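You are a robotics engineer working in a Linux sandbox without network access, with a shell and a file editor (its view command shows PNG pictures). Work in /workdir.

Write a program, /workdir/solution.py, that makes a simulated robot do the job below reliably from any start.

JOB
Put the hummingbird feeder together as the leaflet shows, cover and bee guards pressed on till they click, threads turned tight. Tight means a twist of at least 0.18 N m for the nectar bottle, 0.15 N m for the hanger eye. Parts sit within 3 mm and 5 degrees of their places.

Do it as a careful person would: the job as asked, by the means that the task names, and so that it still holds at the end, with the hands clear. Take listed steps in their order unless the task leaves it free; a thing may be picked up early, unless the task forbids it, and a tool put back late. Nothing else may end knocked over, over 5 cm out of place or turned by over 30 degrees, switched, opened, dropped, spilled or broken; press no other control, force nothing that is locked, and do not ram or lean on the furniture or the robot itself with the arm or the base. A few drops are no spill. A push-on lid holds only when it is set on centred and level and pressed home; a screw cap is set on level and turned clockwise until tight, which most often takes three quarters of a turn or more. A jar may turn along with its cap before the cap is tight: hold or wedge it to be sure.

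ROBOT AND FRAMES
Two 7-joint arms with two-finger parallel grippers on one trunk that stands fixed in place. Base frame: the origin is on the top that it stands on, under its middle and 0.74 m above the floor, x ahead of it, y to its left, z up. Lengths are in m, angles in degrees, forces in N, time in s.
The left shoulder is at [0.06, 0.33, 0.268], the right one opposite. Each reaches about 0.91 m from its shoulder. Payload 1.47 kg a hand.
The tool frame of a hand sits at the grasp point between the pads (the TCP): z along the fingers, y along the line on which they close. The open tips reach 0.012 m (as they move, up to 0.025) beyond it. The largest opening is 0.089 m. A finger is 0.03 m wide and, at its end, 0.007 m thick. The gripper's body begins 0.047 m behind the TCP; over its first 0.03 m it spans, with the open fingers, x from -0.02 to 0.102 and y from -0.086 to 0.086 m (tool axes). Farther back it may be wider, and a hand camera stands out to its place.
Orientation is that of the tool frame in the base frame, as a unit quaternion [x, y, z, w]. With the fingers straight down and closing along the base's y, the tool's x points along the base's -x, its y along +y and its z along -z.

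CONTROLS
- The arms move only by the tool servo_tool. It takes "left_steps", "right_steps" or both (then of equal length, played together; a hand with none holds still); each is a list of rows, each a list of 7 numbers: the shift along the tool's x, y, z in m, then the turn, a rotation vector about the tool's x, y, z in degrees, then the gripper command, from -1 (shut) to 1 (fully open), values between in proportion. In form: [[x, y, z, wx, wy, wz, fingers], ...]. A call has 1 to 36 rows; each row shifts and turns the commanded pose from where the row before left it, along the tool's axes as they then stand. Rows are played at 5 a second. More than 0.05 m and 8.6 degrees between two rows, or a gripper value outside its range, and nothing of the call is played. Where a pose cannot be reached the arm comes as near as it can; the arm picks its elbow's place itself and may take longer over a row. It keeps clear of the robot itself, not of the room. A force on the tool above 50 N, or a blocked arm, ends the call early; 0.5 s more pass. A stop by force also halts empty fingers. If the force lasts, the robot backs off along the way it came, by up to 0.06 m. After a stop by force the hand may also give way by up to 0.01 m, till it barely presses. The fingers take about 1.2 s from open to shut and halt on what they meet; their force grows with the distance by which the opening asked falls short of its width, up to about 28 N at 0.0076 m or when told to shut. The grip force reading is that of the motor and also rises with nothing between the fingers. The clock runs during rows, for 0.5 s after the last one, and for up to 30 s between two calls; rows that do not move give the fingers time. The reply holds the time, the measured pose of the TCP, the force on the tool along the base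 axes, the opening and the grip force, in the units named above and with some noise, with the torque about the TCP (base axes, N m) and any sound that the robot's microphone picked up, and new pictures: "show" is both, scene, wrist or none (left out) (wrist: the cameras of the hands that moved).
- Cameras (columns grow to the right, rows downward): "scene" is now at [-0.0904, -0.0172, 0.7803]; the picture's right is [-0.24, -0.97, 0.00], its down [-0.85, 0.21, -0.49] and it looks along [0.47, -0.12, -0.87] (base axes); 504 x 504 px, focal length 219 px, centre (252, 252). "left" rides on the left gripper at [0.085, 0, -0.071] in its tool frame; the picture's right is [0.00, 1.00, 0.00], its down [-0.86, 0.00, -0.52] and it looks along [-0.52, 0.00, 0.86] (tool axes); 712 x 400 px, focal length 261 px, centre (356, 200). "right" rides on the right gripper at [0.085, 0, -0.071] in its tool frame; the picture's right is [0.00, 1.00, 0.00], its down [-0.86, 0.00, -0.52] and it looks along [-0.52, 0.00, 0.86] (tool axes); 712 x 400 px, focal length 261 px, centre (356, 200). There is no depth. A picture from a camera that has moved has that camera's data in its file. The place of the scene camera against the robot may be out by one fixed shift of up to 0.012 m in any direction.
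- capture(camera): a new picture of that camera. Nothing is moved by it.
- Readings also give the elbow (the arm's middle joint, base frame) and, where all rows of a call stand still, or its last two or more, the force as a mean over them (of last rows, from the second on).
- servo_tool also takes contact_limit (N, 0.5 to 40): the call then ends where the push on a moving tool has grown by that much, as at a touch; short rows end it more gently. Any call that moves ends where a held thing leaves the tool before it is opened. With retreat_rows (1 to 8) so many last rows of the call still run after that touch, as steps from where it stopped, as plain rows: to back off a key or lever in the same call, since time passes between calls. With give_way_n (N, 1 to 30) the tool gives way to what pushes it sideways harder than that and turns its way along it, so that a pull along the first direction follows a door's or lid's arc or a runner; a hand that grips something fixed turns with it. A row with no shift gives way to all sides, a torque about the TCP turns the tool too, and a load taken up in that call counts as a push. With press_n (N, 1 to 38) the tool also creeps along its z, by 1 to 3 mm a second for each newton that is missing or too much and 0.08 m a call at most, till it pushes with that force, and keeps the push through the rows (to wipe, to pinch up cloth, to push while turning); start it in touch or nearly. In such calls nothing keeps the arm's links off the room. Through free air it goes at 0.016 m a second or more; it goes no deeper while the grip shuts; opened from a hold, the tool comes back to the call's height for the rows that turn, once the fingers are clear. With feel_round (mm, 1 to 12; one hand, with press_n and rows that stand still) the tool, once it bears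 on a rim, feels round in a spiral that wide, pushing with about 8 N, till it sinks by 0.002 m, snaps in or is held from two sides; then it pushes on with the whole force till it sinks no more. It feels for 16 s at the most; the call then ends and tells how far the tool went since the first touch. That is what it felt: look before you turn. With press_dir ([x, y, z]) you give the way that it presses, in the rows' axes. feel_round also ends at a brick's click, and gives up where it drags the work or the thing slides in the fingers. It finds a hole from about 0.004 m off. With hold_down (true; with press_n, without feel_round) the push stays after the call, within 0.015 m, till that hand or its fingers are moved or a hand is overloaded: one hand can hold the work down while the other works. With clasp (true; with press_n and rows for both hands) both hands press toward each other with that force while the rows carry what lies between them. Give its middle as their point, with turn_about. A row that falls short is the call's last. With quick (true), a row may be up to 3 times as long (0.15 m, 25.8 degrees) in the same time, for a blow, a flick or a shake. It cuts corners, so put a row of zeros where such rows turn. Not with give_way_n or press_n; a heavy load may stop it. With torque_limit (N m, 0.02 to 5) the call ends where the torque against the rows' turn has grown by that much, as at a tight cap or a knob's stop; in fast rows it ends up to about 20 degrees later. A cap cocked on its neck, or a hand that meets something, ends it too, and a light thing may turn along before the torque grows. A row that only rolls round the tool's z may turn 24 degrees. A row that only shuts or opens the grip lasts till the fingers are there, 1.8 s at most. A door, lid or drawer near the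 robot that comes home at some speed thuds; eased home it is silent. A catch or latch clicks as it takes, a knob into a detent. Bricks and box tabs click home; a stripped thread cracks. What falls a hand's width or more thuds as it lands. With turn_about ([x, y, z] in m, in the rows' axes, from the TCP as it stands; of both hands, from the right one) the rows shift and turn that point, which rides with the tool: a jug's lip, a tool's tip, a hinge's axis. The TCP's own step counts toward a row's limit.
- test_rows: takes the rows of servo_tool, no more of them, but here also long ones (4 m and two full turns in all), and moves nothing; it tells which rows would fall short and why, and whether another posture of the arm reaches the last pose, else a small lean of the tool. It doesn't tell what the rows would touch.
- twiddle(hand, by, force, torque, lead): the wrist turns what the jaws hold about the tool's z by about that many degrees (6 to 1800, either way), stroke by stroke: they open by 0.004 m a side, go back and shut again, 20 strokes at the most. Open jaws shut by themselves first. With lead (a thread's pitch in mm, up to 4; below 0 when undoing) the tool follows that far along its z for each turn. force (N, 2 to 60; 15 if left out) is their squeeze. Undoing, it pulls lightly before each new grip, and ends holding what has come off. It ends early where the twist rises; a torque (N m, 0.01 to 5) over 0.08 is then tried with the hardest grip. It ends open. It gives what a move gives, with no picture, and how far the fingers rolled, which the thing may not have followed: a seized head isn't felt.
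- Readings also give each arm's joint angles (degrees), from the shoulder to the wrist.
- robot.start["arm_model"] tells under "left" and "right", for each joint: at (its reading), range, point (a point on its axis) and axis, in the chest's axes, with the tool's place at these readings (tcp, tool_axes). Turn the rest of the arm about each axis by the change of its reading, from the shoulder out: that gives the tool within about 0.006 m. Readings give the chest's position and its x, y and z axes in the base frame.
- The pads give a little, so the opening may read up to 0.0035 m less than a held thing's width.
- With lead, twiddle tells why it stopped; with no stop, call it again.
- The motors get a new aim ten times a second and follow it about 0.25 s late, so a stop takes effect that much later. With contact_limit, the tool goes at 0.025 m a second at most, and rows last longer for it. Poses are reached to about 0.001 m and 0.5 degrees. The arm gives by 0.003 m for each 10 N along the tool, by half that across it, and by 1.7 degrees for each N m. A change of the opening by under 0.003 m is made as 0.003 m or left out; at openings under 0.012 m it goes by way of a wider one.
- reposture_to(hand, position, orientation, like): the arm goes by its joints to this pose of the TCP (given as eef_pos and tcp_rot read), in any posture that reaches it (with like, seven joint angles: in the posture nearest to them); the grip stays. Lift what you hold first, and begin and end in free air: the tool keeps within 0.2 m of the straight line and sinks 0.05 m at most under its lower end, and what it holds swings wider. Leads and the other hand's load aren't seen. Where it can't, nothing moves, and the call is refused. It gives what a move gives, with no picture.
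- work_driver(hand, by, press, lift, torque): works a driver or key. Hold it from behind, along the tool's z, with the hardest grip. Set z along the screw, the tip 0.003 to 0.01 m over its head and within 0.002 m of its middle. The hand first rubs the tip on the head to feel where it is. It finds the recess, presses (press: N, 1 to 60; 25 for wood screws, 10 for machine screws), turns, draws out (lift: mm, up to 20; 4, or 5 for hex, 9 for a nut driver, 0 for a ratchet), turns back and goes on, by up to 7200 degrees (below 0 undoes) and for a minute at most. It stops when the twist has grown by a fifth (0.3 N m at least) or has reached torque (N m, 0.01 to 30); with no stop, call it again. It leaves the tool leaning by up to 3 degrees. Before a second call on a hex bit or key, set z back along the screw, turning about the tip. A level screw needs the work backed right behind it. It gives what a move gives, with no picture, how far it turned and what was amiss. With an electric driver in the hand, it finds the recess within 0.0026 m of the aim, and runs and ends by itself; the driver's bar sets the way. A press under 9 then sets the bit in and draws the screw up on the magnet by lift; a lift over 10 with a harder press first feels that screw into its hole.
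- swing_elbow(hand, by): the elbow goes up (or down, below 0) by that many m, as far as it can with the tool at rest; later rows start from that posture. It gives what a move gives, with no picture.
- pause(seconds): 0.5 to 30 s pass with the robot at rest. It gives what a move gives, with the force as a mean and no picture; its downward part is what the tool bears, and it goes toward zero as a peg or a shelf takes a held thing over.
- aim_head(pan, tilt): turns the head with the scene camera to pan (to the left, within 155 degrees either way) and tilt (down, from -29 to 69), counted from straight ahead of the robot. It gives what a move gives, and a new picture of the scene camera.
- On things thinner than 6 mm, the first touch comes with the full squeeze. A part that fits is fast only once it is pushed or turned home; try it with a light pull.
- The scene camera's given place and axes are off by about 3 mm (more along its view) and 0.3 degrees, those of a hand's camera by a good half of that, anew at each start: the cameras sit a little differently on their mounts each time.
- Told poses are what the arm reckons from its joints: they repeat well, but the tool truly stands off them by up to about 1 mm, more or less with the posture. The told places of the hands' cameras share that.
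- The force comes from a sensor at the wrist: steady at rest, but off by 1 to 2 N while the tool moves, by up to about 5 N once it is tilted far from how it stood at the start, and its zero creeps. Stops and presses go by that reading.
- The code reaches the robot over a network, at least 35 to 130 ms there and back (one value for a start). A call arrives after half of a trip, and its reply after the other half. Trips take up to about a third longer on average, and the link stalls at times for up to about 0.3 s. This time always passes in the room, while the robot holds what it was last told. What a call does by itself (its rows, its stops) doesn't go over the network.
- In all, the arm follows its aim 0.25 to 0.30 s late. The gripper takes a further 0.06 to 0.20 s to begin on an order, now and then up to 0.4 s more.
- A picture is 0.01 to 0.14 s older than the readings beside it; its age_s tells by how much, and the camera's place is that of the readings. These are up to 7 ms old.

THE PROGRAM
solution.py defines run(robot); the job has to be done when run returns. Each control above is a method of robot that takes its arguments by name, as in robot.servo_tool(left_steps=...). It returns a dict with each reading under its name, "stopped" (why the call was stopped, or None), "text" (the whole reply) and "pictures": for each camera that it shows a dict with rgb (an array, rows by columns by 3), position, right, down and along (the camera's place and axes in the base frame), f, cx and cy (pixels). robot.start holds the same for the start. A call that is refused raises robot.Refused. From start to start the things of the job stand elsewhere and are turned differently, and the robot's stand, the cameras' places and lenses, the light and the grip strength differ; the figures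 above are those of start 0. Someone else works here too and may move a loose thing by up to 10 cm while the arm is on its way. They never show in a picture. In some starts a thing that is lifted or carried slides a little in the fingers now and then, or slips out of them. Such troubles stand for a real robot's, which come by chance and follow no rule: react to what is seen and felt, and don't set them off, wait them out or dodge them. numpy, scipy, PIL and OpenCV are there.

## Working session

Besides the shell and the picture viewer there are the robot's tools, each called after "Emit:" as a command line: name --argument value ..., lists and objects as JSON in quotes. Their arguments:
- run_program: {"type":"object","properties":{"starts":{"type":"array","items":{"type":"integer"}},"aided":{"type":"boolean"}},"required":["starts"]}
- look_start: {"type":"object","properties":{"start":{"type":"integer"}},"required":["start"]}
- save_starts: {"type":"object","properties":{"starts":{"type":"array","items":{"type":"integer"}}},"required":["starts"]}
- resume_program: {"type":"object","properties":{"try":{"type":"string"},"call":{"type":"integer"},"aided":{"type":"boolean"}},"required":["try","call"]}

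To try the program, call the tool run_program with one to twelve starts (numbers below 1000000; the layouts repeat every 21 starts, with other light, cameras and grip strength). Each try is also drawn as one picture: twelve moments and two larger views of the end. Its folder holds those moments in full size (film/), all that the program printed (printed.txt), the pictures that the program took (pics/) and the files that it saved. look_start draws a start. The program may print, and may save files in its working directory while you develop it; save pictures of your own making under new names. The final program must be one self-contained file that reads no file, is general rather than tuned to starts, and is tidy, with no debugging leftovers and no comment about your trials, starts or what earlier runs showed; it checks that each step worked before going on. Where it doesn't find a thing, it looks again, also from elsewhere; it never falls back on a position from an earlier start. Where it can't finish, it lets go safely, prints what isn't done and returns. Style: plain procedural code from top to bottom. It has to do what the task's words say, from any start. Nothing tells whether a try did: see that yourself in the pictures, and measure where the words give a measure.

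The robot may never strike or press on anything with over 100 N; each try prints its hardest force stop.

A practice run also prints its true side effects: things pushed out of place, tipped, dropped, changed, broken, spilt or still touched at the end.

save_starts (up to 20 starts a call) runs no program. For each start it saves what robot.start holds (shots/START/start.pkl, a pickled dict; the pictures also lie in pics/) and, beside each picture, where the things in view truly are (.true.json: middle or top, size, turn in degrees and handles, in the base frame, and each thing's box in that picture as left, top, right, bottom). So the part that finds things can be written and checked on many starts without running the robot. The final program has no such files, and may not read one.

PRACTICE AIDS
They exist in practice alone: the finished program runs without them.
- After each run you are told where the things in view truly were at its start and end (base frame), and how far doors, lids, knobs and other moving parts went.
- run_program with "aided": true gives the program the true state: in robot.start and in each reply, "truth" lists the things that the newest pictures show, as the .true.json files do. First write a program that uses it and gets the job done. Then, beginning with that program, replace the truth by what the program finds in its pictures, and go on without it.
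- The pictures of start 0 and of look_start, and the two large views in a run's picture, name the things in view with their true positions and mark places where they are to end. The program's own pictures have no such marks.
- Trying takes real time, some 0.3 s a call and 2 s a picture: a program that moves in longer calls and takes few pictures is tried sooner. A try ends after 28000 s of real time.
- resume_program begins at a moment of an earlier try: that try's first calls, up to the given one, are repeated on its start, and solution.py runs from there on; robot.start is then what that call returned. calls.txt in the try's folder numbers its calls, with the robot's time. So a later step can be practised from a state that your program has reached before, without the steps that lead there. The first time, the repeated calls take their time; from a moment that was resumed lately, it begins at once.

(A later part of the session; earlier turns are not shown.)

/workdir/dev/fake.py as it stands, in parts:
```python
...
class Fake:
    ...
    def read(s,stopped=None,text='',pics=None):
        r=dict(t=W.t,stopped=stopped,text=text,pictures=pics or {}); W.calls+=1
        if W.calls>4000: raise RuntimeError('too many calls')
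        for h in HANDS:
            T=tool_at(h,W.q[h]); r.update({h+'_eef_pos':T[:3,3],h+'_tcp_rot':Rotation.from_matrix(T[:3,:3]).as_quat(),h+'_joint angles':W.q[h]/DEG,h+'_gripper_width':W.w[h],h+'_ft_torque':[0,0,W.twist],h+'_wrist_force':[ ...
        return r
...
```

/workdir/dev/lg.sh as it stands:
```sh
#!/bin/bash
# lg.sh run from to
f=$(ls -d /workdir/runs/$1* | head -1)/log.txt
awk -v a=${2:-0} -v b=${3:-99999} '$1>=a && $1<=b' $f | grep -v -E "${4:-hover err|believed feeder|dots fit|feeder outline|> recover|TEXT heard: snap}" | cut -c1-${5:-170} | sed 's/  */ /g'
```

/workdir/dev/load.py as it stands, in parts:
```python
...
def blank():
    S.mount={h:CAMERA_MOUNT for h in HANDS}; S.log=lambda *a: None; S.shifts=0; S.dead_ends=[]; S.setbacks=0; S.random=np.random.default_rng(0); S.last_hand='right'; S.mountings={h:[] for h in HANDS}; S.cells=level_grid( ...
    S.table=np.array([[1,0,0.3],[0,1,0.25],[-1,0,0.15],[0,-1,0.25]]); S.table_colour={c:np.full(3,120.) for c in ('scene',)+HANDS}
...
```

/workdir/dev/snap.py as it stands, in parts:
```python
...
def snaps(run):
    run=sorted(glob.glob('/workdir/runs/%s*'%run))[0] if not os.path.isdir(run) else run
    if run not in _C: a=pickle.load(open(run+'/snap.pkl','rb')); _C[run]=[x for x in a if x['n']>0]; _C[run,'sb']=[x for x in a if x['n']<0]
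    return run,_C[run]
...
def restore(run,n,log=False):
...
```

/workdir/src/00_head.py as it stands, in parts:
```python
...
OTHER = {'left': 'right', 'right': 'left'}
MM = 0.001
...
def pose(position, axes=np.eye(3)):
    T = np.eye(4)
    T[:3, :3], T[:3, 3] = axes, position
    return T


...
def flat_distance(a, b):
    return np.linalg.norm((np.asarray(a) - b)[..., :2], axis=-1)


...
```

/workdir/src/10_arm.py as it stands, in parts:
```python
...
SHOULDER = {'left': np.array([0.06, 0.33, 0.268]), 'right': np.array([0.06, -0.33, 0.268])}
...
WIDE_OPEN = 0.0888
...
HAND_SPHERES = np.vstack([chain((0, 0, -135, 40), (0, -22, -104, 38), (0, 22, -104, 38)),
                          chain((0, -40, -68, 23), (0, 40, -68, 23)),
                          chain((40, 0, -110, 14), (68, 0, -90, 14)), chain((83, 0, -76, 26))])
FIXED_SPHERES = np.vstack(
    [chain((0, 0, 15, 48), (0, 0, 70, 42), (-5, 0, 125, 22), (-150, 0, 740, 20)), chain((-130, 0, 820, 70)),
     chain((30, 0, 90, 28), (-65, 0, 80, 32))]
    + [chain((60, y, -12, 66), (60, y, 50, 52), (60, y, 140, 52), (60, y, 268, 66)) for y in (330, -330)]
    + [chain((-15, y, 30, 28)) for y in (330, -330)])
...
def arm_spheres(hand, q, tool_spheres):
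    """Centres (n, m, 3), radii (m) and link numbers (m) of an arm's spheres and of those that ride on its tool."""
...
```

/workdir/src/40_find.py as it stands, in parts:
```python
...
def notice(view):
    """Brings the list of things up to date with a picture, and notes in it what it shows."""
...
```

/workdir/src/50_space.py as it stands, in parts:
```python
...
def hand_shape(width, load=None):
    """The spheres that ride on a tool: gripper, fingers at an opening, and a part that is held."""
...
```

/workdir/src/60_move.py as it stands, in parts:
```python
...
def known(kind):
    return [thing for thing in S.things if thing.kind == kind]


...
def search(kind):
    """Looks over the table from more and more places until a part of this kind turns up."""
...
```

```bash
cd /workdir; dev/lg.sh 023_start115 0 1250 'hover err|believed feeder|dots fit|feeder outline|> recover|TEXT heard: snap|slide|examine|gripped|believed load|shows|home at|touch at|pressed to|tighten|stroke|click' 150 | awk '$1>95' | grep -v -E "mount (flower|guard)|put_on (flower|guard)" | grep -B2 -A1 -E "SETBACK|REFUSED|STRAYED|stud" | head -70; cat > tmp/v1.py <<'E'
exec(open('/workdir/dev/snap.py').read())
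ims=[]
v=restore('023_start119',36); ims.append(v.raw)
run,s=snaps('023_start115')
n=[x['n'] for x in s if x['state']['held'] is not None and x['state']['held'].kind=='eye' and x['cam']!='scene']; print(n)
for k in n[1:4]: ims.append(restore('023_start115',k).raw)
cv2.imwrite('/workdir/tmp/v1.png',np.vstack([np.hstack(ims[:2]),np.hstack(ims[2:4])])[...,::-1])
E
python tmp/v1.py
```

```text
 118.9 c75 p18 > put_on cover right
 118.9 c75 p18 > follow left 2 [126.,-43.6,0.,111.6,0.,112.1,0.4]
 120.7 c77 p18 REFUSED [131.9,-34.9,2.4,106.7,1.6,101.7,-1.9] [126.,-43.6,0.,111.6,0.,112.1,0.4]
 121.9 c79 p18 REFUSED [125.6,-39.6,2.6,109.4,2.1,106.7,-2.7] [126.,-43.6,0.,111.6,0.,112.1,0.4]
 123.0 c81 p18 REFUSED [124.2,-41.8,2.1,110.7,1.5,109.3,-2.] [126.,-43.6,0.,111.6,0.,112.1,0.4]
 123.0 c82 p18 TEXT left hand out of reach, approached as far as the arm can: row 2 (row 2: the arm would meet the other arm; short by 0.01 m and 1.0 
 124.2 c82 p18 SETBACK the left arm did not get through: None
 124.2 c82 p18 > set_down (right) True
 124.2 c82 p18 > follow left 1 [168.,-14.5,0.,91.6,0.,102.9,-1.6]
 127.8 c83 p18 SETBACK no free way for the right arm
 127.8 c83 p18 > set_down (right) True
 127.8 c83 p18 SETBACK no free way for the right arm
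 127.8 c83 p18 > set_down (right) True
 127.8 c83 p18 SETBACK no free way for the right arm
 127.8 c83 p18 > set_down (right) True
 127.8 c83 p18 > follow right 5 [124.5,2.3,20.2,131.2,-0.9,46.7,-28.5]
 169.2 c91 p18 STRAYED right [24.2,15.4,58.3,138.1,114.2,110.7,7.3]
 169.2 c91 p18 SETBACK no free way for the right arm
 169.2 c91 p18 > set_down (right) True
 169.2 c91 p18 > follow right 6 [123.6,2.2,21.1,131.4,-0.9,46.5,19.5]
 202.3 c94 p18 REFUSED [42.4,8.3,38.9,163.7,152.5,153.7,-65.4] [54.9,9.1,29.7,174.,168.,171.,-96.]
 203.7 c96 p18 REFUSED [43.6,9.1,38.3,168.9,157.4,161.9,-82.4] [54.9,9.1,29.7,174.,168.,171.,-96.]
 203.7 c97 p18 REFUSED [43.6,9.1,38.3,168.9,157.4,161.9,-82.4] [49.3,9.1,34.,171.5,162.7,166.4,-89.2]
 205.8 c99 p18 REFUSED [36.6,11.4,42.7,170.6,150.,165.2,-97.9] [54.9,9.1,29.7,174.,168.,171.,-96.]
 205.8 c100 p18 TEXT right hand out of reach, approached as far as the arm can: row 1 (row 1: the arm would meet the robot's body; short by 0.005 m an
 206.8 c100 p18 SETBACK the right arm did not get through: None
 206.8 c100 p18 > set_down (right) True
 206.8 c100 p18 > follow right 4 [62.3,22.3,85.6,130.,-28.8,52.,-151.5]
 206.8 c101 p18 REFUSED [36.5,11.4,43.2,170.9,150.6,165.4,-98.6] [35.2,11.8,57.5,174.,124.2,171.,-104.2]
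 206.8 c102 p18 REFUSED [36.5,11.4,43.2,170.9,150.6,165.4,-98.6] [35.8,11.6,50.4,172.5,137.4,168.2,-101.4]
 206.8 c103 p18 REFUSED [36.5,11.4,43.2,170.9,150.6,165.4,-98.6] [36.2,11.5,46.8,171.7,144.,166.8,-100.]
 206.8 c104 p18 TEXT right hand out of reach, approached as far as the arm can: row 1 (row 1: the arm would meet the robot's body; short by 0.015 m an
 211.7 c104 p18 SETBACK the right arm did not get through: None
 211.7 c104 p18 > set_down (right) True
 211.7 c104 p18 > follow right 4 [73.2,6.5,72.2,131.3,-8.7,46.9,145.5]
 211.7 c105 p18 REFUSED [36.5,11.4,43.1,170.8,150.6,165.4,-98.6] [43.4,-1.4,50.4,164.,82.1,168.4,-136.]
 247.5 c126 p19 > mount cover ========= 
 247.5 c126 p19 > pick_up cover [-0.3,-0.08] left lean 0 cost 0.306 [133.3,16.9,-2.5,106.1,0.9,57.,-79.5]
 249.4 c127 p19 > follow right 3 [70.,0.9,0.,110.6,0.,68.5,135.5]
 256.0 c131 p19 REFUSED [34.9,41.1,109.6,149.2,71.2,96.1,23.7] [-2.3,83.9,146.9,169.3,138.7,141.9,-89.3]
 258.1 c132 p19 STRAYED right [-13.9,42.5,149.8,162.3,127.5,145.2,-18.6]
 258.1 c132 p19 > follow right 4 [70.,0.9,0.,110.6,0.,68.5,135.5]
--
 565.6 c330 p44 > follow left 2 [79.1,-27.8,-66.,153.,143.3,-45.4,-64.5]
 581.1 c340 p45 > follow left 2 [31.8,-18.9,-0.7,152.7,-0.4,46.1,-106.5]
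 584.0 c343 p45 REFUSED [64.8,-27.2,-51.7,151.3,108.5,-25.5,-79.3] [54.7,-24.7,-35.8,152.4,73.6,-3.2,-87.4]
 608.8 c362 p47 > pick_up guard [0.19,0.28] right lean 0 cost 0.27 [77.3,33.2,-0.7,93.7,0.5,53.1,-31.5]
--
 730.2 c437 p56 > shift bottle
 730.2 c437 p56 > pick_up bottle [-0.18,0.13] right lean 45 cost 2.24 [105.6,-8.3,41.4,153.2,-72.6,39.1,114.]
 734.8 c438 p56 SETBACK no free way for the right arm
 738.6 c441 p57 > mount bottle ========= 
--
 738.6 c441 p57 > pick_up bottle [-0.18,0.13] left lean 30 cost 1.52 [145.7,32.2,-22.,92.5,11.5,94.5,-144.]
 743.4 c442 p57 > follow left 2 [145.7,32.2,-22.,92.5,11.5,94.5,-144.]
 744.7 c444 p57 REFUSED [134.,-0.8,4.3,96.9,4.1,100.4,-118.9] [145.7,32.2,-22.,92.5,11.5,94.5,-144.]
 746.2 c446 p57 REFUSED [134.4,15.4,-2.7,95.,6.7,97.1,-130.5] [145.7,32.2,-22.,92.5,11.5,94.5,-144.]
 747.4 c448 p57 REFUSED [135.3,23.6,-6.6,93.7,7.4,95.6,-135.7] [145.7,32.2,-22.,92.5,11.5,94.5,-144.]
 759.2 c456 p58 > set_down (left right) True
--
 890.5 c532 p63 > put_on moat left
 890.5 c532 p63 > follow left 1 [39.2,-35.9,-0.3,143.1,-0.,72.8,-4.5]
 894.1 c535 p64 stud share 0.95
 911.9 c546 p65 > mount eye ========= 
--
 973.8 c580 p68 > put_on eye left
 973.8 c580 p68 > follow left 1 [24.1,-44.6,19.7,144.5,13.9,78.8,52.5]
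 976.8 c583 p69 stud share 0
 978.4 c584 p70 > follow left 1 [8.2,-36.9,27.6,138.5,16.6,75.9,67.5]
 980.7 c587 p71 stud share 0
[67, 69, 71, 73, 75, 77, 79, 81, 83, 85, 87, 89, 91, 93, 95, 97, 99, 101, 103, 105, 107, 109, 111, 113, 115, 117, 119, 121, 123, 125, 127, 129, 131, 133, 135, 137, 139, 141, 143, 145, 147, 149, 151, 153, 155, 157, 159, 161, 163, 165, 167, 169, 171, 173, 175, 177, 179, 181, 183, 185, 187]
```

View /workdir/tmp/v1.png

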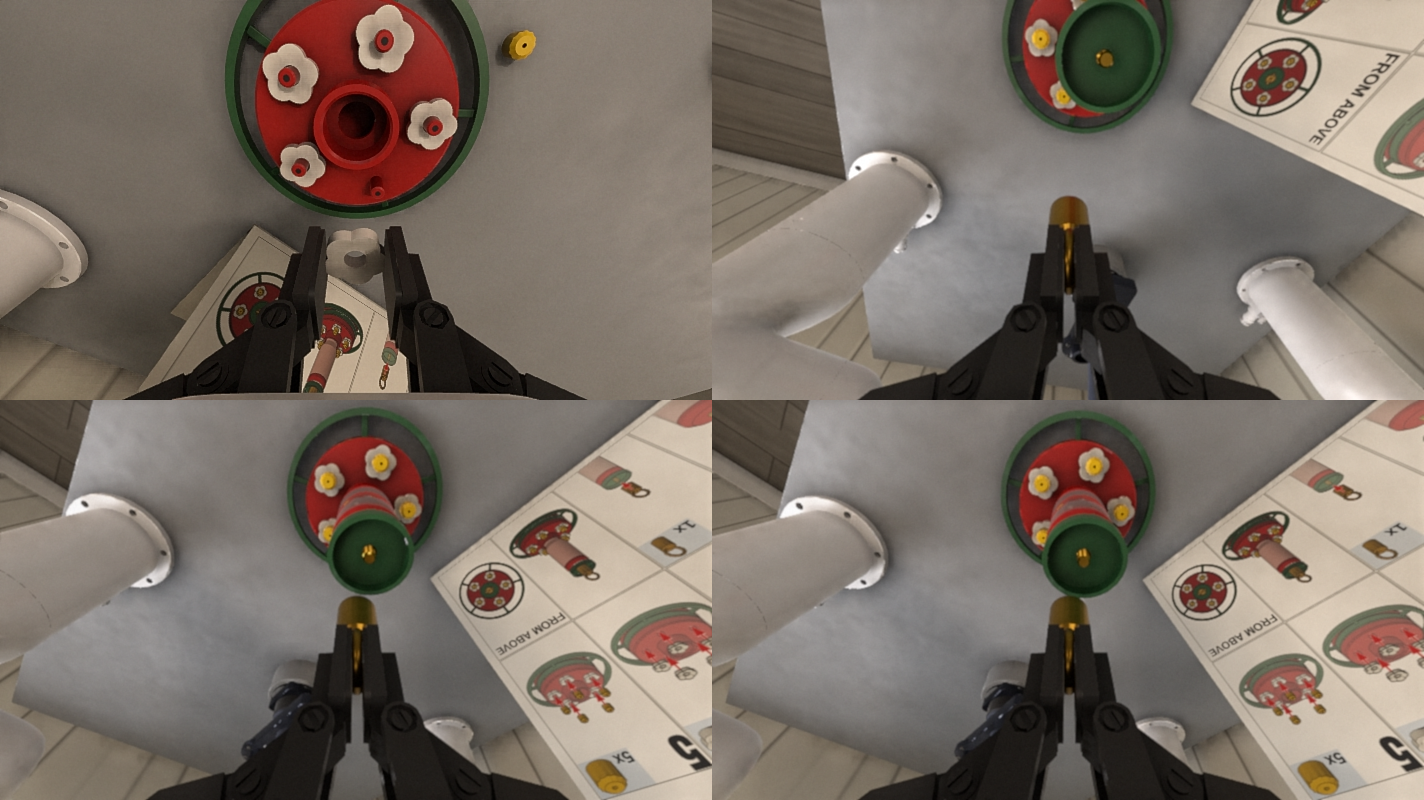

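```bash
cd /workdir; dev/lg.sh 023_start115 890 1000 'hover err|slide|click' 150 | head -40; cat > tmp/v1.py <<'E'
exec(open('/workdir/dev/snap.py').read())
for k in range(62,74):
    v=restore('023_start115',k); b=known('basin'); a=[(t.pose[:2,3]/MM,round(t.trust)) for t in b]
    notice(v); print(k,v.camera,a,[(t.pose[:2,3]/MM,round(t.trust)) for t in v.sightings if t.kind=='basin'],[t['centre'] for t in v.truth if 'basin' in t['name']])
E
python tmp/v1.py
```

```text
 890.5 c532 p63 > put_on moat left
 890.5 c532 p63 > follow left 1 [39.2,-35.9,-0.3,143.1,-0.,72.8,-4.5]
 894.1 c535 p64 true-believed load (tool axes) [0.17,-0.07,-0.6] tilt 0
 894.1 c535 p64 stud share 0.95
 894.1 c535 p64 true-believed feeder [-0.4,0.61] cover [-0.4,0.61] -6.78
 906.9 c541 p64 home at 172.3
 911.9 c546 p65 shows moat 0.947
 911.9 c546 p65 > mount eye ========= 
 911.9 c546 p65 > shift eye
 911.9 c546 p65 > pick_up eye [0.17,0.2] left lean 57 cost 1.6 [-141.7,35.6,-88.9,155.4,0.9,72.6,136.5]
 915.9 c547 p65 > follow left 2 [-141.7,35.6,-88.9,155.4,0.9,72.6,136.5]
 923.6 c552 p66 examine eye (([175.1,202.3] 0.856 0.757) ([175.1,202.3] 0.856 0.758))
 929.7 c555 p66 gripped eye w 22.1 tcp [146.7,188.3,30.2] F 27.8
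 932.1 c557 p66 > set_down (left right) True
 932.1 c557 p66 > follow left 2 [25.6,39.2,-2.,79.5,-2.1,93.9,-6.]
 959.1 c571 p67 > pick_up eye [0.5,0.15] left lean 0 cost 0.232 [22.2,7.3,3.,124.3,-0.5,48.4,85.5]
 960.6 c572 p67 > follow left 1 [22.2,7.3,3.,124.3,-0.5,48.4,85.5]
 964.3 c575 p67 NEW eye [500.,151.,27.] tilt 0
 964.3 c575 p68 examine eye (([500.9,150.1] 0.759 0.854) ([500.9,150.1] 0.759 0.854))
 971.4 c578 p68 gripped eye w 4.8 tcp [501.1,149.7,56.8] F 26.3
 973.8 c580 p68 > put_on eye left
 973.8 c580 p68 > follow left 1 [24.1,-44.6,19.7,144.5,13.9,78.8,52.5]
 976.8 c583 p69 true-believed load (tool axes) [-0.16,-0.35,-0.8] tilt 0
 976.8 c583 p69 stud share 0
 978.4 c584 p70 > follow left 1 [8.2,-36.9,27.6,138.5,16.6,75.9,67.5]
 980.7 c587 p71 true-believed load (tool axes) [0.25,-0.14,-1.1] tilt 0
 980.7 c587 p71 stud share 0
 980.7 c587 p71 stud share 0
 982.0 c588 p72 > follow left 1 [8.9,-36.8,26.7,138.7,16.,75.8,67.5]
 984.0 c591 p73 true-believed load (tool axes) [0.18,-0.2,-0.7] tilt 0
 984.0 c591 p73 stud share 0
 984.0 c591 p73 stud share 0
 985.4 c592 p74 > follow left 1 [8.1,-36.9,27.7,138.4,16.6,75.8,67.5]
 987.3 c595 p75 true-believed load (tool axes) [0.52,-0.3,-1.] tilt 0
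 987.3 c595 p75 stud share 0
 987.3 c595 p75 stud share 0
 988.7 c596 p76 SETBACK the feeder cannot be made out
 988.7 c596 p76 > recover
 988.7 c596 p76 > set_down (left) True
 988.7 c596 p76 > follow left 1 [21.6,9.,3.5,120.9,-0.7,50.2,133.5]
62 left [(array([310.729, 124.937]), 9999)] [(array([311.371, 123.209]), 709)] [[0.311, 0.124, 0.017]]
63 left [(array([310.729, 124.937]), 9999)] [] [[0.311, 0.124, 0.017]]
64 left [(array([310.729, 124.937]), 9999)] [(array([311.825, 122.784]), 709)] [[0.311, 0.124, 0.017]]
65 left [(array([311.4 , 123.39]), 9999)] [(array([324.195, 111.182]), 329)] [[0.311, 0.124, 0.017]]
66 left [(array([311.4 , 123.39]), 9999)] [(array([314.605, 121.372]), 70)] [[0.311, 0.124, 0.017]]
67 left [(array([311.4 , 123.39]), 9999)] [(array([255.732, 126.987]), 127)] [[0.311, 0.124, 0.017]]
68 left [(array([255.732, 126.987]), 127)] [] [[0.311, 0.124, 0.017]]
69 left [(array([255.732, 126.987]), 127)] [] [[0.311, 0.124, 0.017]]
70 scene [(array([255.732, 126.987]), 0)] [(array([307.728, 130.537]), 35)] [[0.311, 0.124, 0.017]]
71 left [(array([307.728, 130.537]), 35)] [(array([324.405, 140.618]), 237)] [[0.311, 0.124, 0.017]]
72 scene [(array([324.405, 140.618]), 0)] [(array([309.047, 133.573]), 108)] [[0.311, 0.124, 0.017]]
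73 left [(array([309.047, 133.573]), 108)] [(array([324.575, 139.369]), 238)] [[0.311, 0.124, 0.017]]
```

```bash
cd /workdir; cat src/10_arm.py | sed -n 1,75p; grep -h -i "refus" runs/02[23]_*/calls.txt | sed 's/^[0-9 .ts=:]*//' | cut -c1-220 | sed -E 's/[0-9.-]+/#/g' | sort | uniq -c | sort -rn | head; head -40 runs/023_start109/calls.txt | tail -8 | cut -c1-200
```

```text
# ---------------------------------------------------------------- the arms

SHOULDER = {'left': np.array([0.06, 0.33, 0.268]), 'right': np.array([0.06, -0.33, 0.268])}
JOINT_SIGN = {'left': np.array([-1, 1, -1, 1, -1, 1, -1.]), 'right': np.ones(7)}
JOINT_MIN = np.radians([-175, -116, -175, -3, -175, -95, -175])
JOINT_MAX = np.radians([175, 118, 175, 181, 175, 178, 175])
JOINT_AXIS = [2, 1, 2, 1, 2, 1, 2]
JOINT_STEP = np.array([[0, 0, 0], [0, 0, 0], [0, 0, 0], [0.0525, 0, 0.293], [-0.0775, 0, 0.3425], [0, 0, 0],
                       [-0.076, 0, 0.097]])
FLANGE_TO_TCP = 0.1498
TOOL_FLIP = np.diag([-1., -1, 1])
WIDE_OPEN = 0.0888


def link_frames(hand, q):
    """Origins (n, 8, 3) and axes (n, 8, 3, 3) of the seven links and the tool, for postures q (n, 7)."""
    q = np.atleast_2d(q) * JOINT_SIGN[hand]
    P, R = np.zeros((len(q), 8, 3)), np.zeros((len(q), 8, 3, 3))
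    p, r = SHOULDER[hand], np.eye(3)
    for j in range(7):
        p = p + r @ JOINT_STEP[j]
        r = r @ turn_about_axis(JOINT_AXIS[j], q[:, j])
        P[:, j], R[:, j] = p, r
    P[:, 7], R[:, 7] = p + r[:, :, 2] * FLANGE_TO_TCP, r @ TOOL_FLIP
    return P, R


def tool_at(hand, q):
    P, R = link_frames(hand, q)
    return pose(P[0, 7], R[0, 7])


def postures_for(hand, T):
    """The postures that put the tool at T, sampled along the last joint."""
    q7 = np.radians(np.arange(-174, 174.1, 1.5))
    R6 = T[:3, :3] @ TOOL_FLIP @ turn_about_axis(2, -q7)
    wrist = T[:3, 3] - T[:3, 2] * FLANGE_TO_TCP - R6 @ JOINT_STEP[6] - SHOULDER[hand]
    upper, fore = JOINT_STEP[3], JOINT_STEP[4]
    a, b = np.linalg.norm(upper), np.linalg.norm(fore)
    cosine = ((wrist ** 2).sum(axis=1) - a * a - b * b) / (2 * a * b)
    ok = np.abs(cosine) < 1
    q7, R6, wrist = q7[ok], R6[ok], wrist[ok]
    q4 = np.arccos(cosine[ok]) + np.arctan2(upper[0], upper[2]) - np.arctan2(fore[0], fore[2])
    R4 = turn_about_axis(1, q4)
    w5 = np.einsum('nji,j->ni', R4, upper) + fore
    w6 = np.einsum('nji,nj->ni', R6, wrist)
    sine = -w6[:, 1] / w5[:, 0]
    ok = np.abs(sine) < 1
    found = []
    for q5 in (np.arcsin(sine[ok]), np.pi - np.arcsin(sine[ok])):
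        q6 = np.arctan2(w5[ok, 0] * np.cos(q5), w5[ok, 2]) - np.arctan2(w6[ok, 0], w6[ok, 2])
        R3 = R6[ok] @ (R4[ok] @ turn_about_axis(2, q5) @ turn_about_axis(1, q6)).transpose(0, 2, 1)
        for s in (1, -1):
            q2 = s * np.arccos(np.clip(R3[:, 2, 2], -1, 1))
            q1 = np.arctan2(s * R3[:, 1, 2], s * R3[:, 0, 2])
            q3 = np.arctan2(s * R3[:, 2, 1], -s * R3[:, 2, 0])
            found.append(np.column_stack([q1, q2, q3, q4[ok], q5, q6, q7[ok]]))
    q = (np.vstack(found) * JOINT_SIGN[hand] - JOINT_MIN) % (2 * np.pi) + JOINT_MIN
    return q[(q < JOINT_MAX).all(axis=1)]


def steered(hand, q, T):
    """The postures that the least joint motion takes postures q (n, 7) to with the tool at T; 99 where it fails."""
    for left in (3, 2, 1, 0):
        P, R = link_frames(hand, q)
        error = np.hstack([(T[:3, 3] - P[:, 7]) / 0.3, np.cross(R[:, 7], T[:3, :3], axisa=1, axisb=0).sum(axis=1) / 2])
        missed = np.abs(error).max(axis=1) > (0.001 if left else 0.01)
        if not left or not missed.any():
            return np.where(missed[:, None], 99, q)
        axes = R[:, np.arange(7), :, JOINT_AXIS].transpose(1, 0, 2) * JOINT_SIGN[hand][:, None]
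        J = np.concatenate([np.cross(axes, P[:, 7:] - P[:, :7]) / 0.3, axes], axis=2)
        q = q + (J @ np.linalg.solve(J.transpose(0, 2, 1) @ J + 0.001 * np.eye(6), error[..., None]))[..., 0]


def tip_reach(opening):
33 47.9 s capture
34 49.9 s servo_tool
35 52.5 s servo_tool
36 53.8 s servo_tool
37 54.9 s servo_tool
38 56.3 s servo_tool
39 57.2 s servo_tool
40 57.3 s capture
```

```bash
cd /workdir; sed -n 75,143p src/10_arm.py
```

```text
def tip_reach(opening):
    """How far the fingertips stand beyond the TCP."""
    return np.sqrt(0.055 ** 2 - (opening - 0.0178) ** 2 / 4) - 0.030


def chain(*knots):
    """Spheres (x, y, z, radius) strung along a line through such knots, which are given in mm."""
    knots = np.array(knots, float)
    parts = [knots[:1]]
    for a, b in zip(knots, knots[1:]):
        n = int(np.ceil(np.linalg.norm(b[:3] - a[:3]) / min(a[3], b[3])))
        parts.append(np.linspace(a, b, n + 1)[1:])
    return np.vstack(parts) * MM


LINK_SPHERES = [
    chain((0, 0, -75, 52), (0, -25, 0, 54), (0, 30, 0, 54)),
    chain((0, 78, -5, 48), (0, 72, 100, 48), (0, 0, 110, 52), (0, 0, 190, 50)),
    chain((5, 5, 235, 50), (52, 25, 293, 50), (52, -30, 293, 50)),
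    chain((0, -65, 0, 46), (-70, -60, 60, 44), (-77, -15, 95, 50), (-77, 0, 170, 46)),
    chain((0, 0, -130, 46), (0, 0, -100, 46), (0, -45, -60, 40), (0, -45, 0, 42)),
    chain((0, 15, 0, 46), (-76, 0, -5, 46), (-76, 0, 70, 42)),
]
HAND_SPHERES = np.vstack([chain((0, 0, -135, 40), (0, -22, -104, 38), (0, 22, -104, 38)),
                          chain((0, -40, -68, 23), (0, 40, -68, 23)),
                          chain((40, 0, -110, 14), (68, 0, -90, 14)), chain((83, 0, -76, 26))])
FIXED_SPHERES = np.vstack(
    [chain((0, 0, 15, 48), (0, 0, 70, 42), (-5, 0, 125, 22), (-150, 0, 740, 20)), chain((-130, 0, 820, 70)),
     chain((30, 0, 90, 28), (-65, 0, 80, 32))]
    + [chain((60, y, -12, 66), (60, y, 50, 52), (60, y, 140, 52), (60, y, 268, 66)) for y in (330, -330)]
    + [chain((-15, y, 30, 28)) for y in (330, -330)])


def finger_spheres(opening):
    """Spheres round both fingers and their links, in the tool's frame."""
    tip, half = tip_reach(opening) / MM, opening / 2 / MM
    one = [(x, half + 3.5, tip - back, 5) for x in (-11, 0, 11) for back in (4, 13)]
    one += [(x, half + 5, tip - 25, 8) for x in (-8, 8)]
    one += [(0, half + 10, tip - 42, 17), (0, 0.75 * half + 30, tip - 68, 22)]
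    return np.vstack([one, np.array(one) * [1, -1, 1, 1]]) * MM


def arm_spheres(hand, q, tool_spheres):
    """Centres (n, m, 3), radii (m) and link numbers (m) of an arm's spheres and of those that ride on its tool."""
    P, R = link_frames(hand, q)
    mirror = [1, JOINT_SIGN[hand][0], 1, 1]
    groups = [(j, spheres * mirror) for j, spheres in enumerate(LINK_SPHERES)] + [(7, tool_spheres)]
    centres = [P[:, j, None] + spheres[:, :3] @ R[:, j].transpose(0, 2, 1) for j, spheres in groups]
    return (np.concatenate(centres, axis=1), np.concatenate([spheres[:, 3] for _, spheres in groups]),
            np.concatenate([np.full(len(spheres), j) for j, spheres in groups]))


def standing_spheres(hand, q):
    centres, radii, _ = arm_spheres(hand, q, np.vstack([HAND_SPHERES, finger_spheres(WIDE_OPEN)]))
    return np.column_stack([centres[0], radii])


def joints(hand):
    return np.radians(S.reading[hand + '_joint angles'])


def tool(hand):
    return pose(S.reading[hand + '_eef_pos'], Rotation.from_quat(S.reading[hand + '_tcp_rot']).as_matrix())


def opening(hand):
    return S.reading[hand + '_gripper_width']
```

```bash
cd /workdir; cat > tmp/t_ref.py <<'E'
exec(open('/workdir/dev/snap.py').read())
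import re
blank()
def pairs(h,q,qo,w):
    c,r,l=arm_spheres(h,q,hand_shape(w)); c=c[0]; out={}
    co,ro,lo=arm_spheres(OTHER[h],qo,hand_shape(WIDE_OPEN)); co=co[0]
    def near(m,C,R):
        d=np.linalg.norm(c[m,None]-C,axis=-1)-r[m,None]-R; i,j=np.unravel_index(d.argmin(),d.shape); return d[i,j],l[m][i],j
    own=flat_distance(FIXED_SPHERES[:,:2],SHOULDER[h][:2])<0.1
    d,a,j=near(l>0,FIXED_SPHERES[~own,:3],FIXED_SPHERES[~own,3]); out['fix']=(d,a,(FIXED_SPHERES[~own][j,:3]*100).round().astype(int).tolist())
    d,a,j=near(l>3,FIXED_SPHERES[own,:3],FIXED_SPHERES[own,3]); out['own']=(d,a,'')
    d,a,j=near(l>0,co,ro); out['oth']=(d,a,lo[j])
    d,a,j=near(l>4,c[l<3],r[l<3]); out['self']=(d,a,l[l<3][j])
    return out
acc=[]
for run in sorted(glob.glob('/workdir/runs/02[23]_*')):
    calls=pickle.load(open(run+'/calls.pkl','rb')); ts=np.array([c[2]['t'] for c in calls]); seen=[]
    for n,k,o in calls:
        h=k.get('hand') or ('left' if 'left_steps' in k else 'right')
        p=pairs(h,np.radians(o[h+'_joint angles']),np.radians(o[OTHER[h]+'_joint angles']),o[h+'_gripper_width'])
        acc.append((run[-3:],o['t'],p))
        m=re.search(r"would meet ([^;]*);",o.get('text',''))
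        if m: print(run[-3:],'%.0f'%o['t'],'ROWS',m.group(1),h,{a:('%.0f'%(b[0]/MM),int(b[1]),b[2] if a=='fix' else str(b[2])) for a,b in p.items() if b[0]<0.06})
for key in ('fix','own','oth','self'):
    a=sorted(acc,key=lambda x:x[2][key][0]); seen=set(); print(key,end=': ')
    for r,t,p in a:
        if (r,p[key][1]) not in seen and len(seen)<10: seen.add((r,p[key][1])); print(r,'%.0f'%(p[key][0]/MM),p[key][1],p[key][2],end=' | ')
    print()
E
python tmp/t_ref.py
```

```text
105 158 ROWS the robot's body left {'fix': ('27', 7, [6, -33, 23]), 'oth': ('28', 5, '0')}
109 514 ROWS the robot's body right {'fix': ('22', 7, [6, 33, 18]), 'oth': ('30', 7, '0')}
109 522 ROWS the robot's body right {'fix': ('24', 7, [6, 33, 14]), 'oth': ('32', 7, '0')}
109 527 ROWS the robot's body right {'fix': ('23', 7, [6, 33, 14]), 'oth': ('32', 7, '0')}
109 534 ROWS the robot's body right {'fix': ('37', 7, [6, 33, 18]), 'oth': ('42', 7, '0')}
109 541 ROWS the other arm right {'fix': ('15', 7, [6, 33, 18]), 'oth': ('21', 7, '0')}
109 546 ROWS the other arm right {'fix': ('15', 7, [6, 33, 18]), 'oth': ('21', 7, '0')}
109 556 ROWS the other arm right {'fix': ('20', 5, [6, 33, 27]), 'oth': ('28', 5, '0')}
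115 124 ROWS the other arm left {'fix': ('53', 7, [-10, 0, 55]), 'oth': ('-4', 7, '4')}
115 207 ROWS the robot's body right {'fix': ('49', 5, [-1, 0, 16]), 'own': ('53', 4, '')}
115 212 ROWS the robot's body right {'fix': ('49', 5, [-1, 0, 16]), 'own': ('53', 4, '')}
fix: 107 8 7 [-7, 0, 41] | 111 8 7 [3, 0, 9] | 105 11 7 [6, -33, 14] | t99 11 7 [0, 0, 2] | 101 13 7 [6, 33, 14] | 115 13 4 [-5, 0, 34] | 116 14 7 [-9, 0, 47] | 115 14 7 [-5, 0, 34] | 109 14 7 [0, 0, 2] | 117 15 7 [-5, 0, 30] | 
own: t96 15 7  | 117 15 7  | 115 18 7  | 111 24 7  | 118 24 7  | 107 27 7  | 102 30 7  | 100 33 7  | t97 34 7  | 114 39 7  | 
oth: 115 -4 7 4 | 110 7 5 0 | 111 8 5 0 | 114 13 5 0 | 115 13 5 0 | 107 16 5 0 | 107 17 7 0 | t99 18 5 0 | 105 19 5 0 | 116 19 5 0 | 
self: t96 16 5 1 | 111 16 7 1 | 115 25 7 1 | 118 29 7 0 | 101 31 5 1 | 107 37 7 0 | 100 39 7 1 | 114 41 7 0 | t97 42 7 0 | 109 45 7 1 | 
```

```bash
cd /workdir; cat > tmp/t_ref2.py <<'E'
exec(open('/workdir/dev/snap.py').read())
import re
blank(); rows={}
for run in sorted(glob.glob('/workdir/runs/0[12][239]_*')):
    if not os.path.exists(run+'/calls.pkl'): continue
    for n,k,o in pickle.load(open(run+'/calls.pkl','rb')):
        h=k.get('hand') or ('left' if 'left_steps' in k else 'right'); sh=hand_shape(o[h+'_gripper_width'])
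        c,r,l=arm_spheres(h,np.radians(o[h+'_joint angles']),sh); c=c[0]
        col=FIXED_SPHERES[flat_distance(FIXED_SPHERES[:,:2],SHOULDER[OTHER[h]][:2])<0.1]
        d=(np.linalg.norm(c[:,None]-col[:,:3],axis=-1)-r[:,None]-col[:,3]).min(1); i=d.argmin()
        name=str((sh[i-(l<7).sum()]/MM).round().astype(int).tolist()) if l[i]==7 else 'link%d'%l[i]
        bad='would meet' in o.get('text','')
        if d[i]<0.04: rows.setdefault((name if 'link' in name or i-(l<7).sum()<len(HAND_SPHERES) else 'finger',bad),[]).append((round(d[i]/MM),run[-3:],round(c[i,2]*100)))
for k in sorted(rows): print(k,sorted(set(rows[k]))[:6])
E
python tmp/t_ref2.py
```

```text
('[0, -22, -104, 38]', False) [(23, '115', 21), (24, '114', 21), (26, '114', 17), (27, '115', 17), (31, '101', 21), (33, '109', 22)]
('[0, -22, -104, 38]', True) [(37, '109', 18)]
('[0, -40, -68, 23]', False) [(36, '101', 10), (37, '101', 11)]
('[0, 22, -104, 38]', False) [(23, '116', 21), (35, '116', 19)]
('[0, 22, -104, 38]', True) [(27, '105', 19)]
('[0, 40, -68, 23]', False) [(26, '115', 32), (33, '115', 30)]
('[83, 0, -76, 26]', False) [(14, '107', 18), (17, '107', 15), (17, '107', 17), (20, '105', 18), (24, '105', 14), (25, '105', 10)]
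('finger', False) [(11, '105', 14), (13, '101', 15), (13, '105', 15), (15, '109', 17), (16, '109', 17), (21, '109', 15)]
('finger', True) [(15, '109', 17), (22, '109', 15), (23, '109', 15), (24, '109', 15)]
('link4', False) [(40, '115', 29)]
('link5', False) [(15, '107', 28), (17, '107', 29), (17, '110', 31), (17, '110', 32), (19, '109', 27), (20, '111', 28)]
('link5', True) [(20, '109', 27)]
```

```bash
cd /workdir; for f in runs/0{19,22,23}_*/log.txt; do grep -E "slipped|slid in|NEW (guard|flower|moat|eye).*tilt ([1-9])" $f | head -6 | sed "s/^/${f:14:3} /" | cut -c1-90 | sed 's/  */ /g'; done | grep -v "NEW eye" | head -40
```

```text
100 78.6 c51 p16 SETBACK the ring slipped out of the fingers
101 708.4 c487 p68 SETBACK the eye slipped out of the fingers
112 688.4 c457 p63 SETBACK the eye slipped
113 247.2 c163 p30 SETBACK the flower slipped
113 266.9 c178 p32 SETBACK the flower slipped
113 269.8 c181 p32 NEW flower [271.,165.,14.] tilt 90
117 777.4 c508 p65 SETBACK the moat slid in the fingers
117 924.2 c602 p76 SETBACK the eye slipped
119 290.6 c198 p36 SETBACK the flower slid in the fingers
sed: -e expression #1, char 9: unknown option to 's'
sed: -e expression #1, char 9: unknown option to 's'
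sed: -e expression #1, char 9: unknown option to 's'
sed: -e expression #1, char 9: unknown option to 's'
sed: -e expression #1, char 9: unknown option to 's'
sed: -e expression #1, char 9: unknown option to 's'
sed: -e expression #1, char 9: unknown option to 's'
sed: -e expression #1, char 9: unknown option to 's'
sed: -e expression #1, char 9: unknown option to 's'
sed: -e expression #1, char 9: unknown option to 's'
sed: -e expression #1, char 9: unknown option to 's'
sed: -e expression #1, char 9: unknown option to 's'
sed: -e expression #1, char 9: unknown option to 's'
sed: -e expression #1, char 9: unknown option to 's'
sed: -e expression #1, char 9: unknown option to 's'
```

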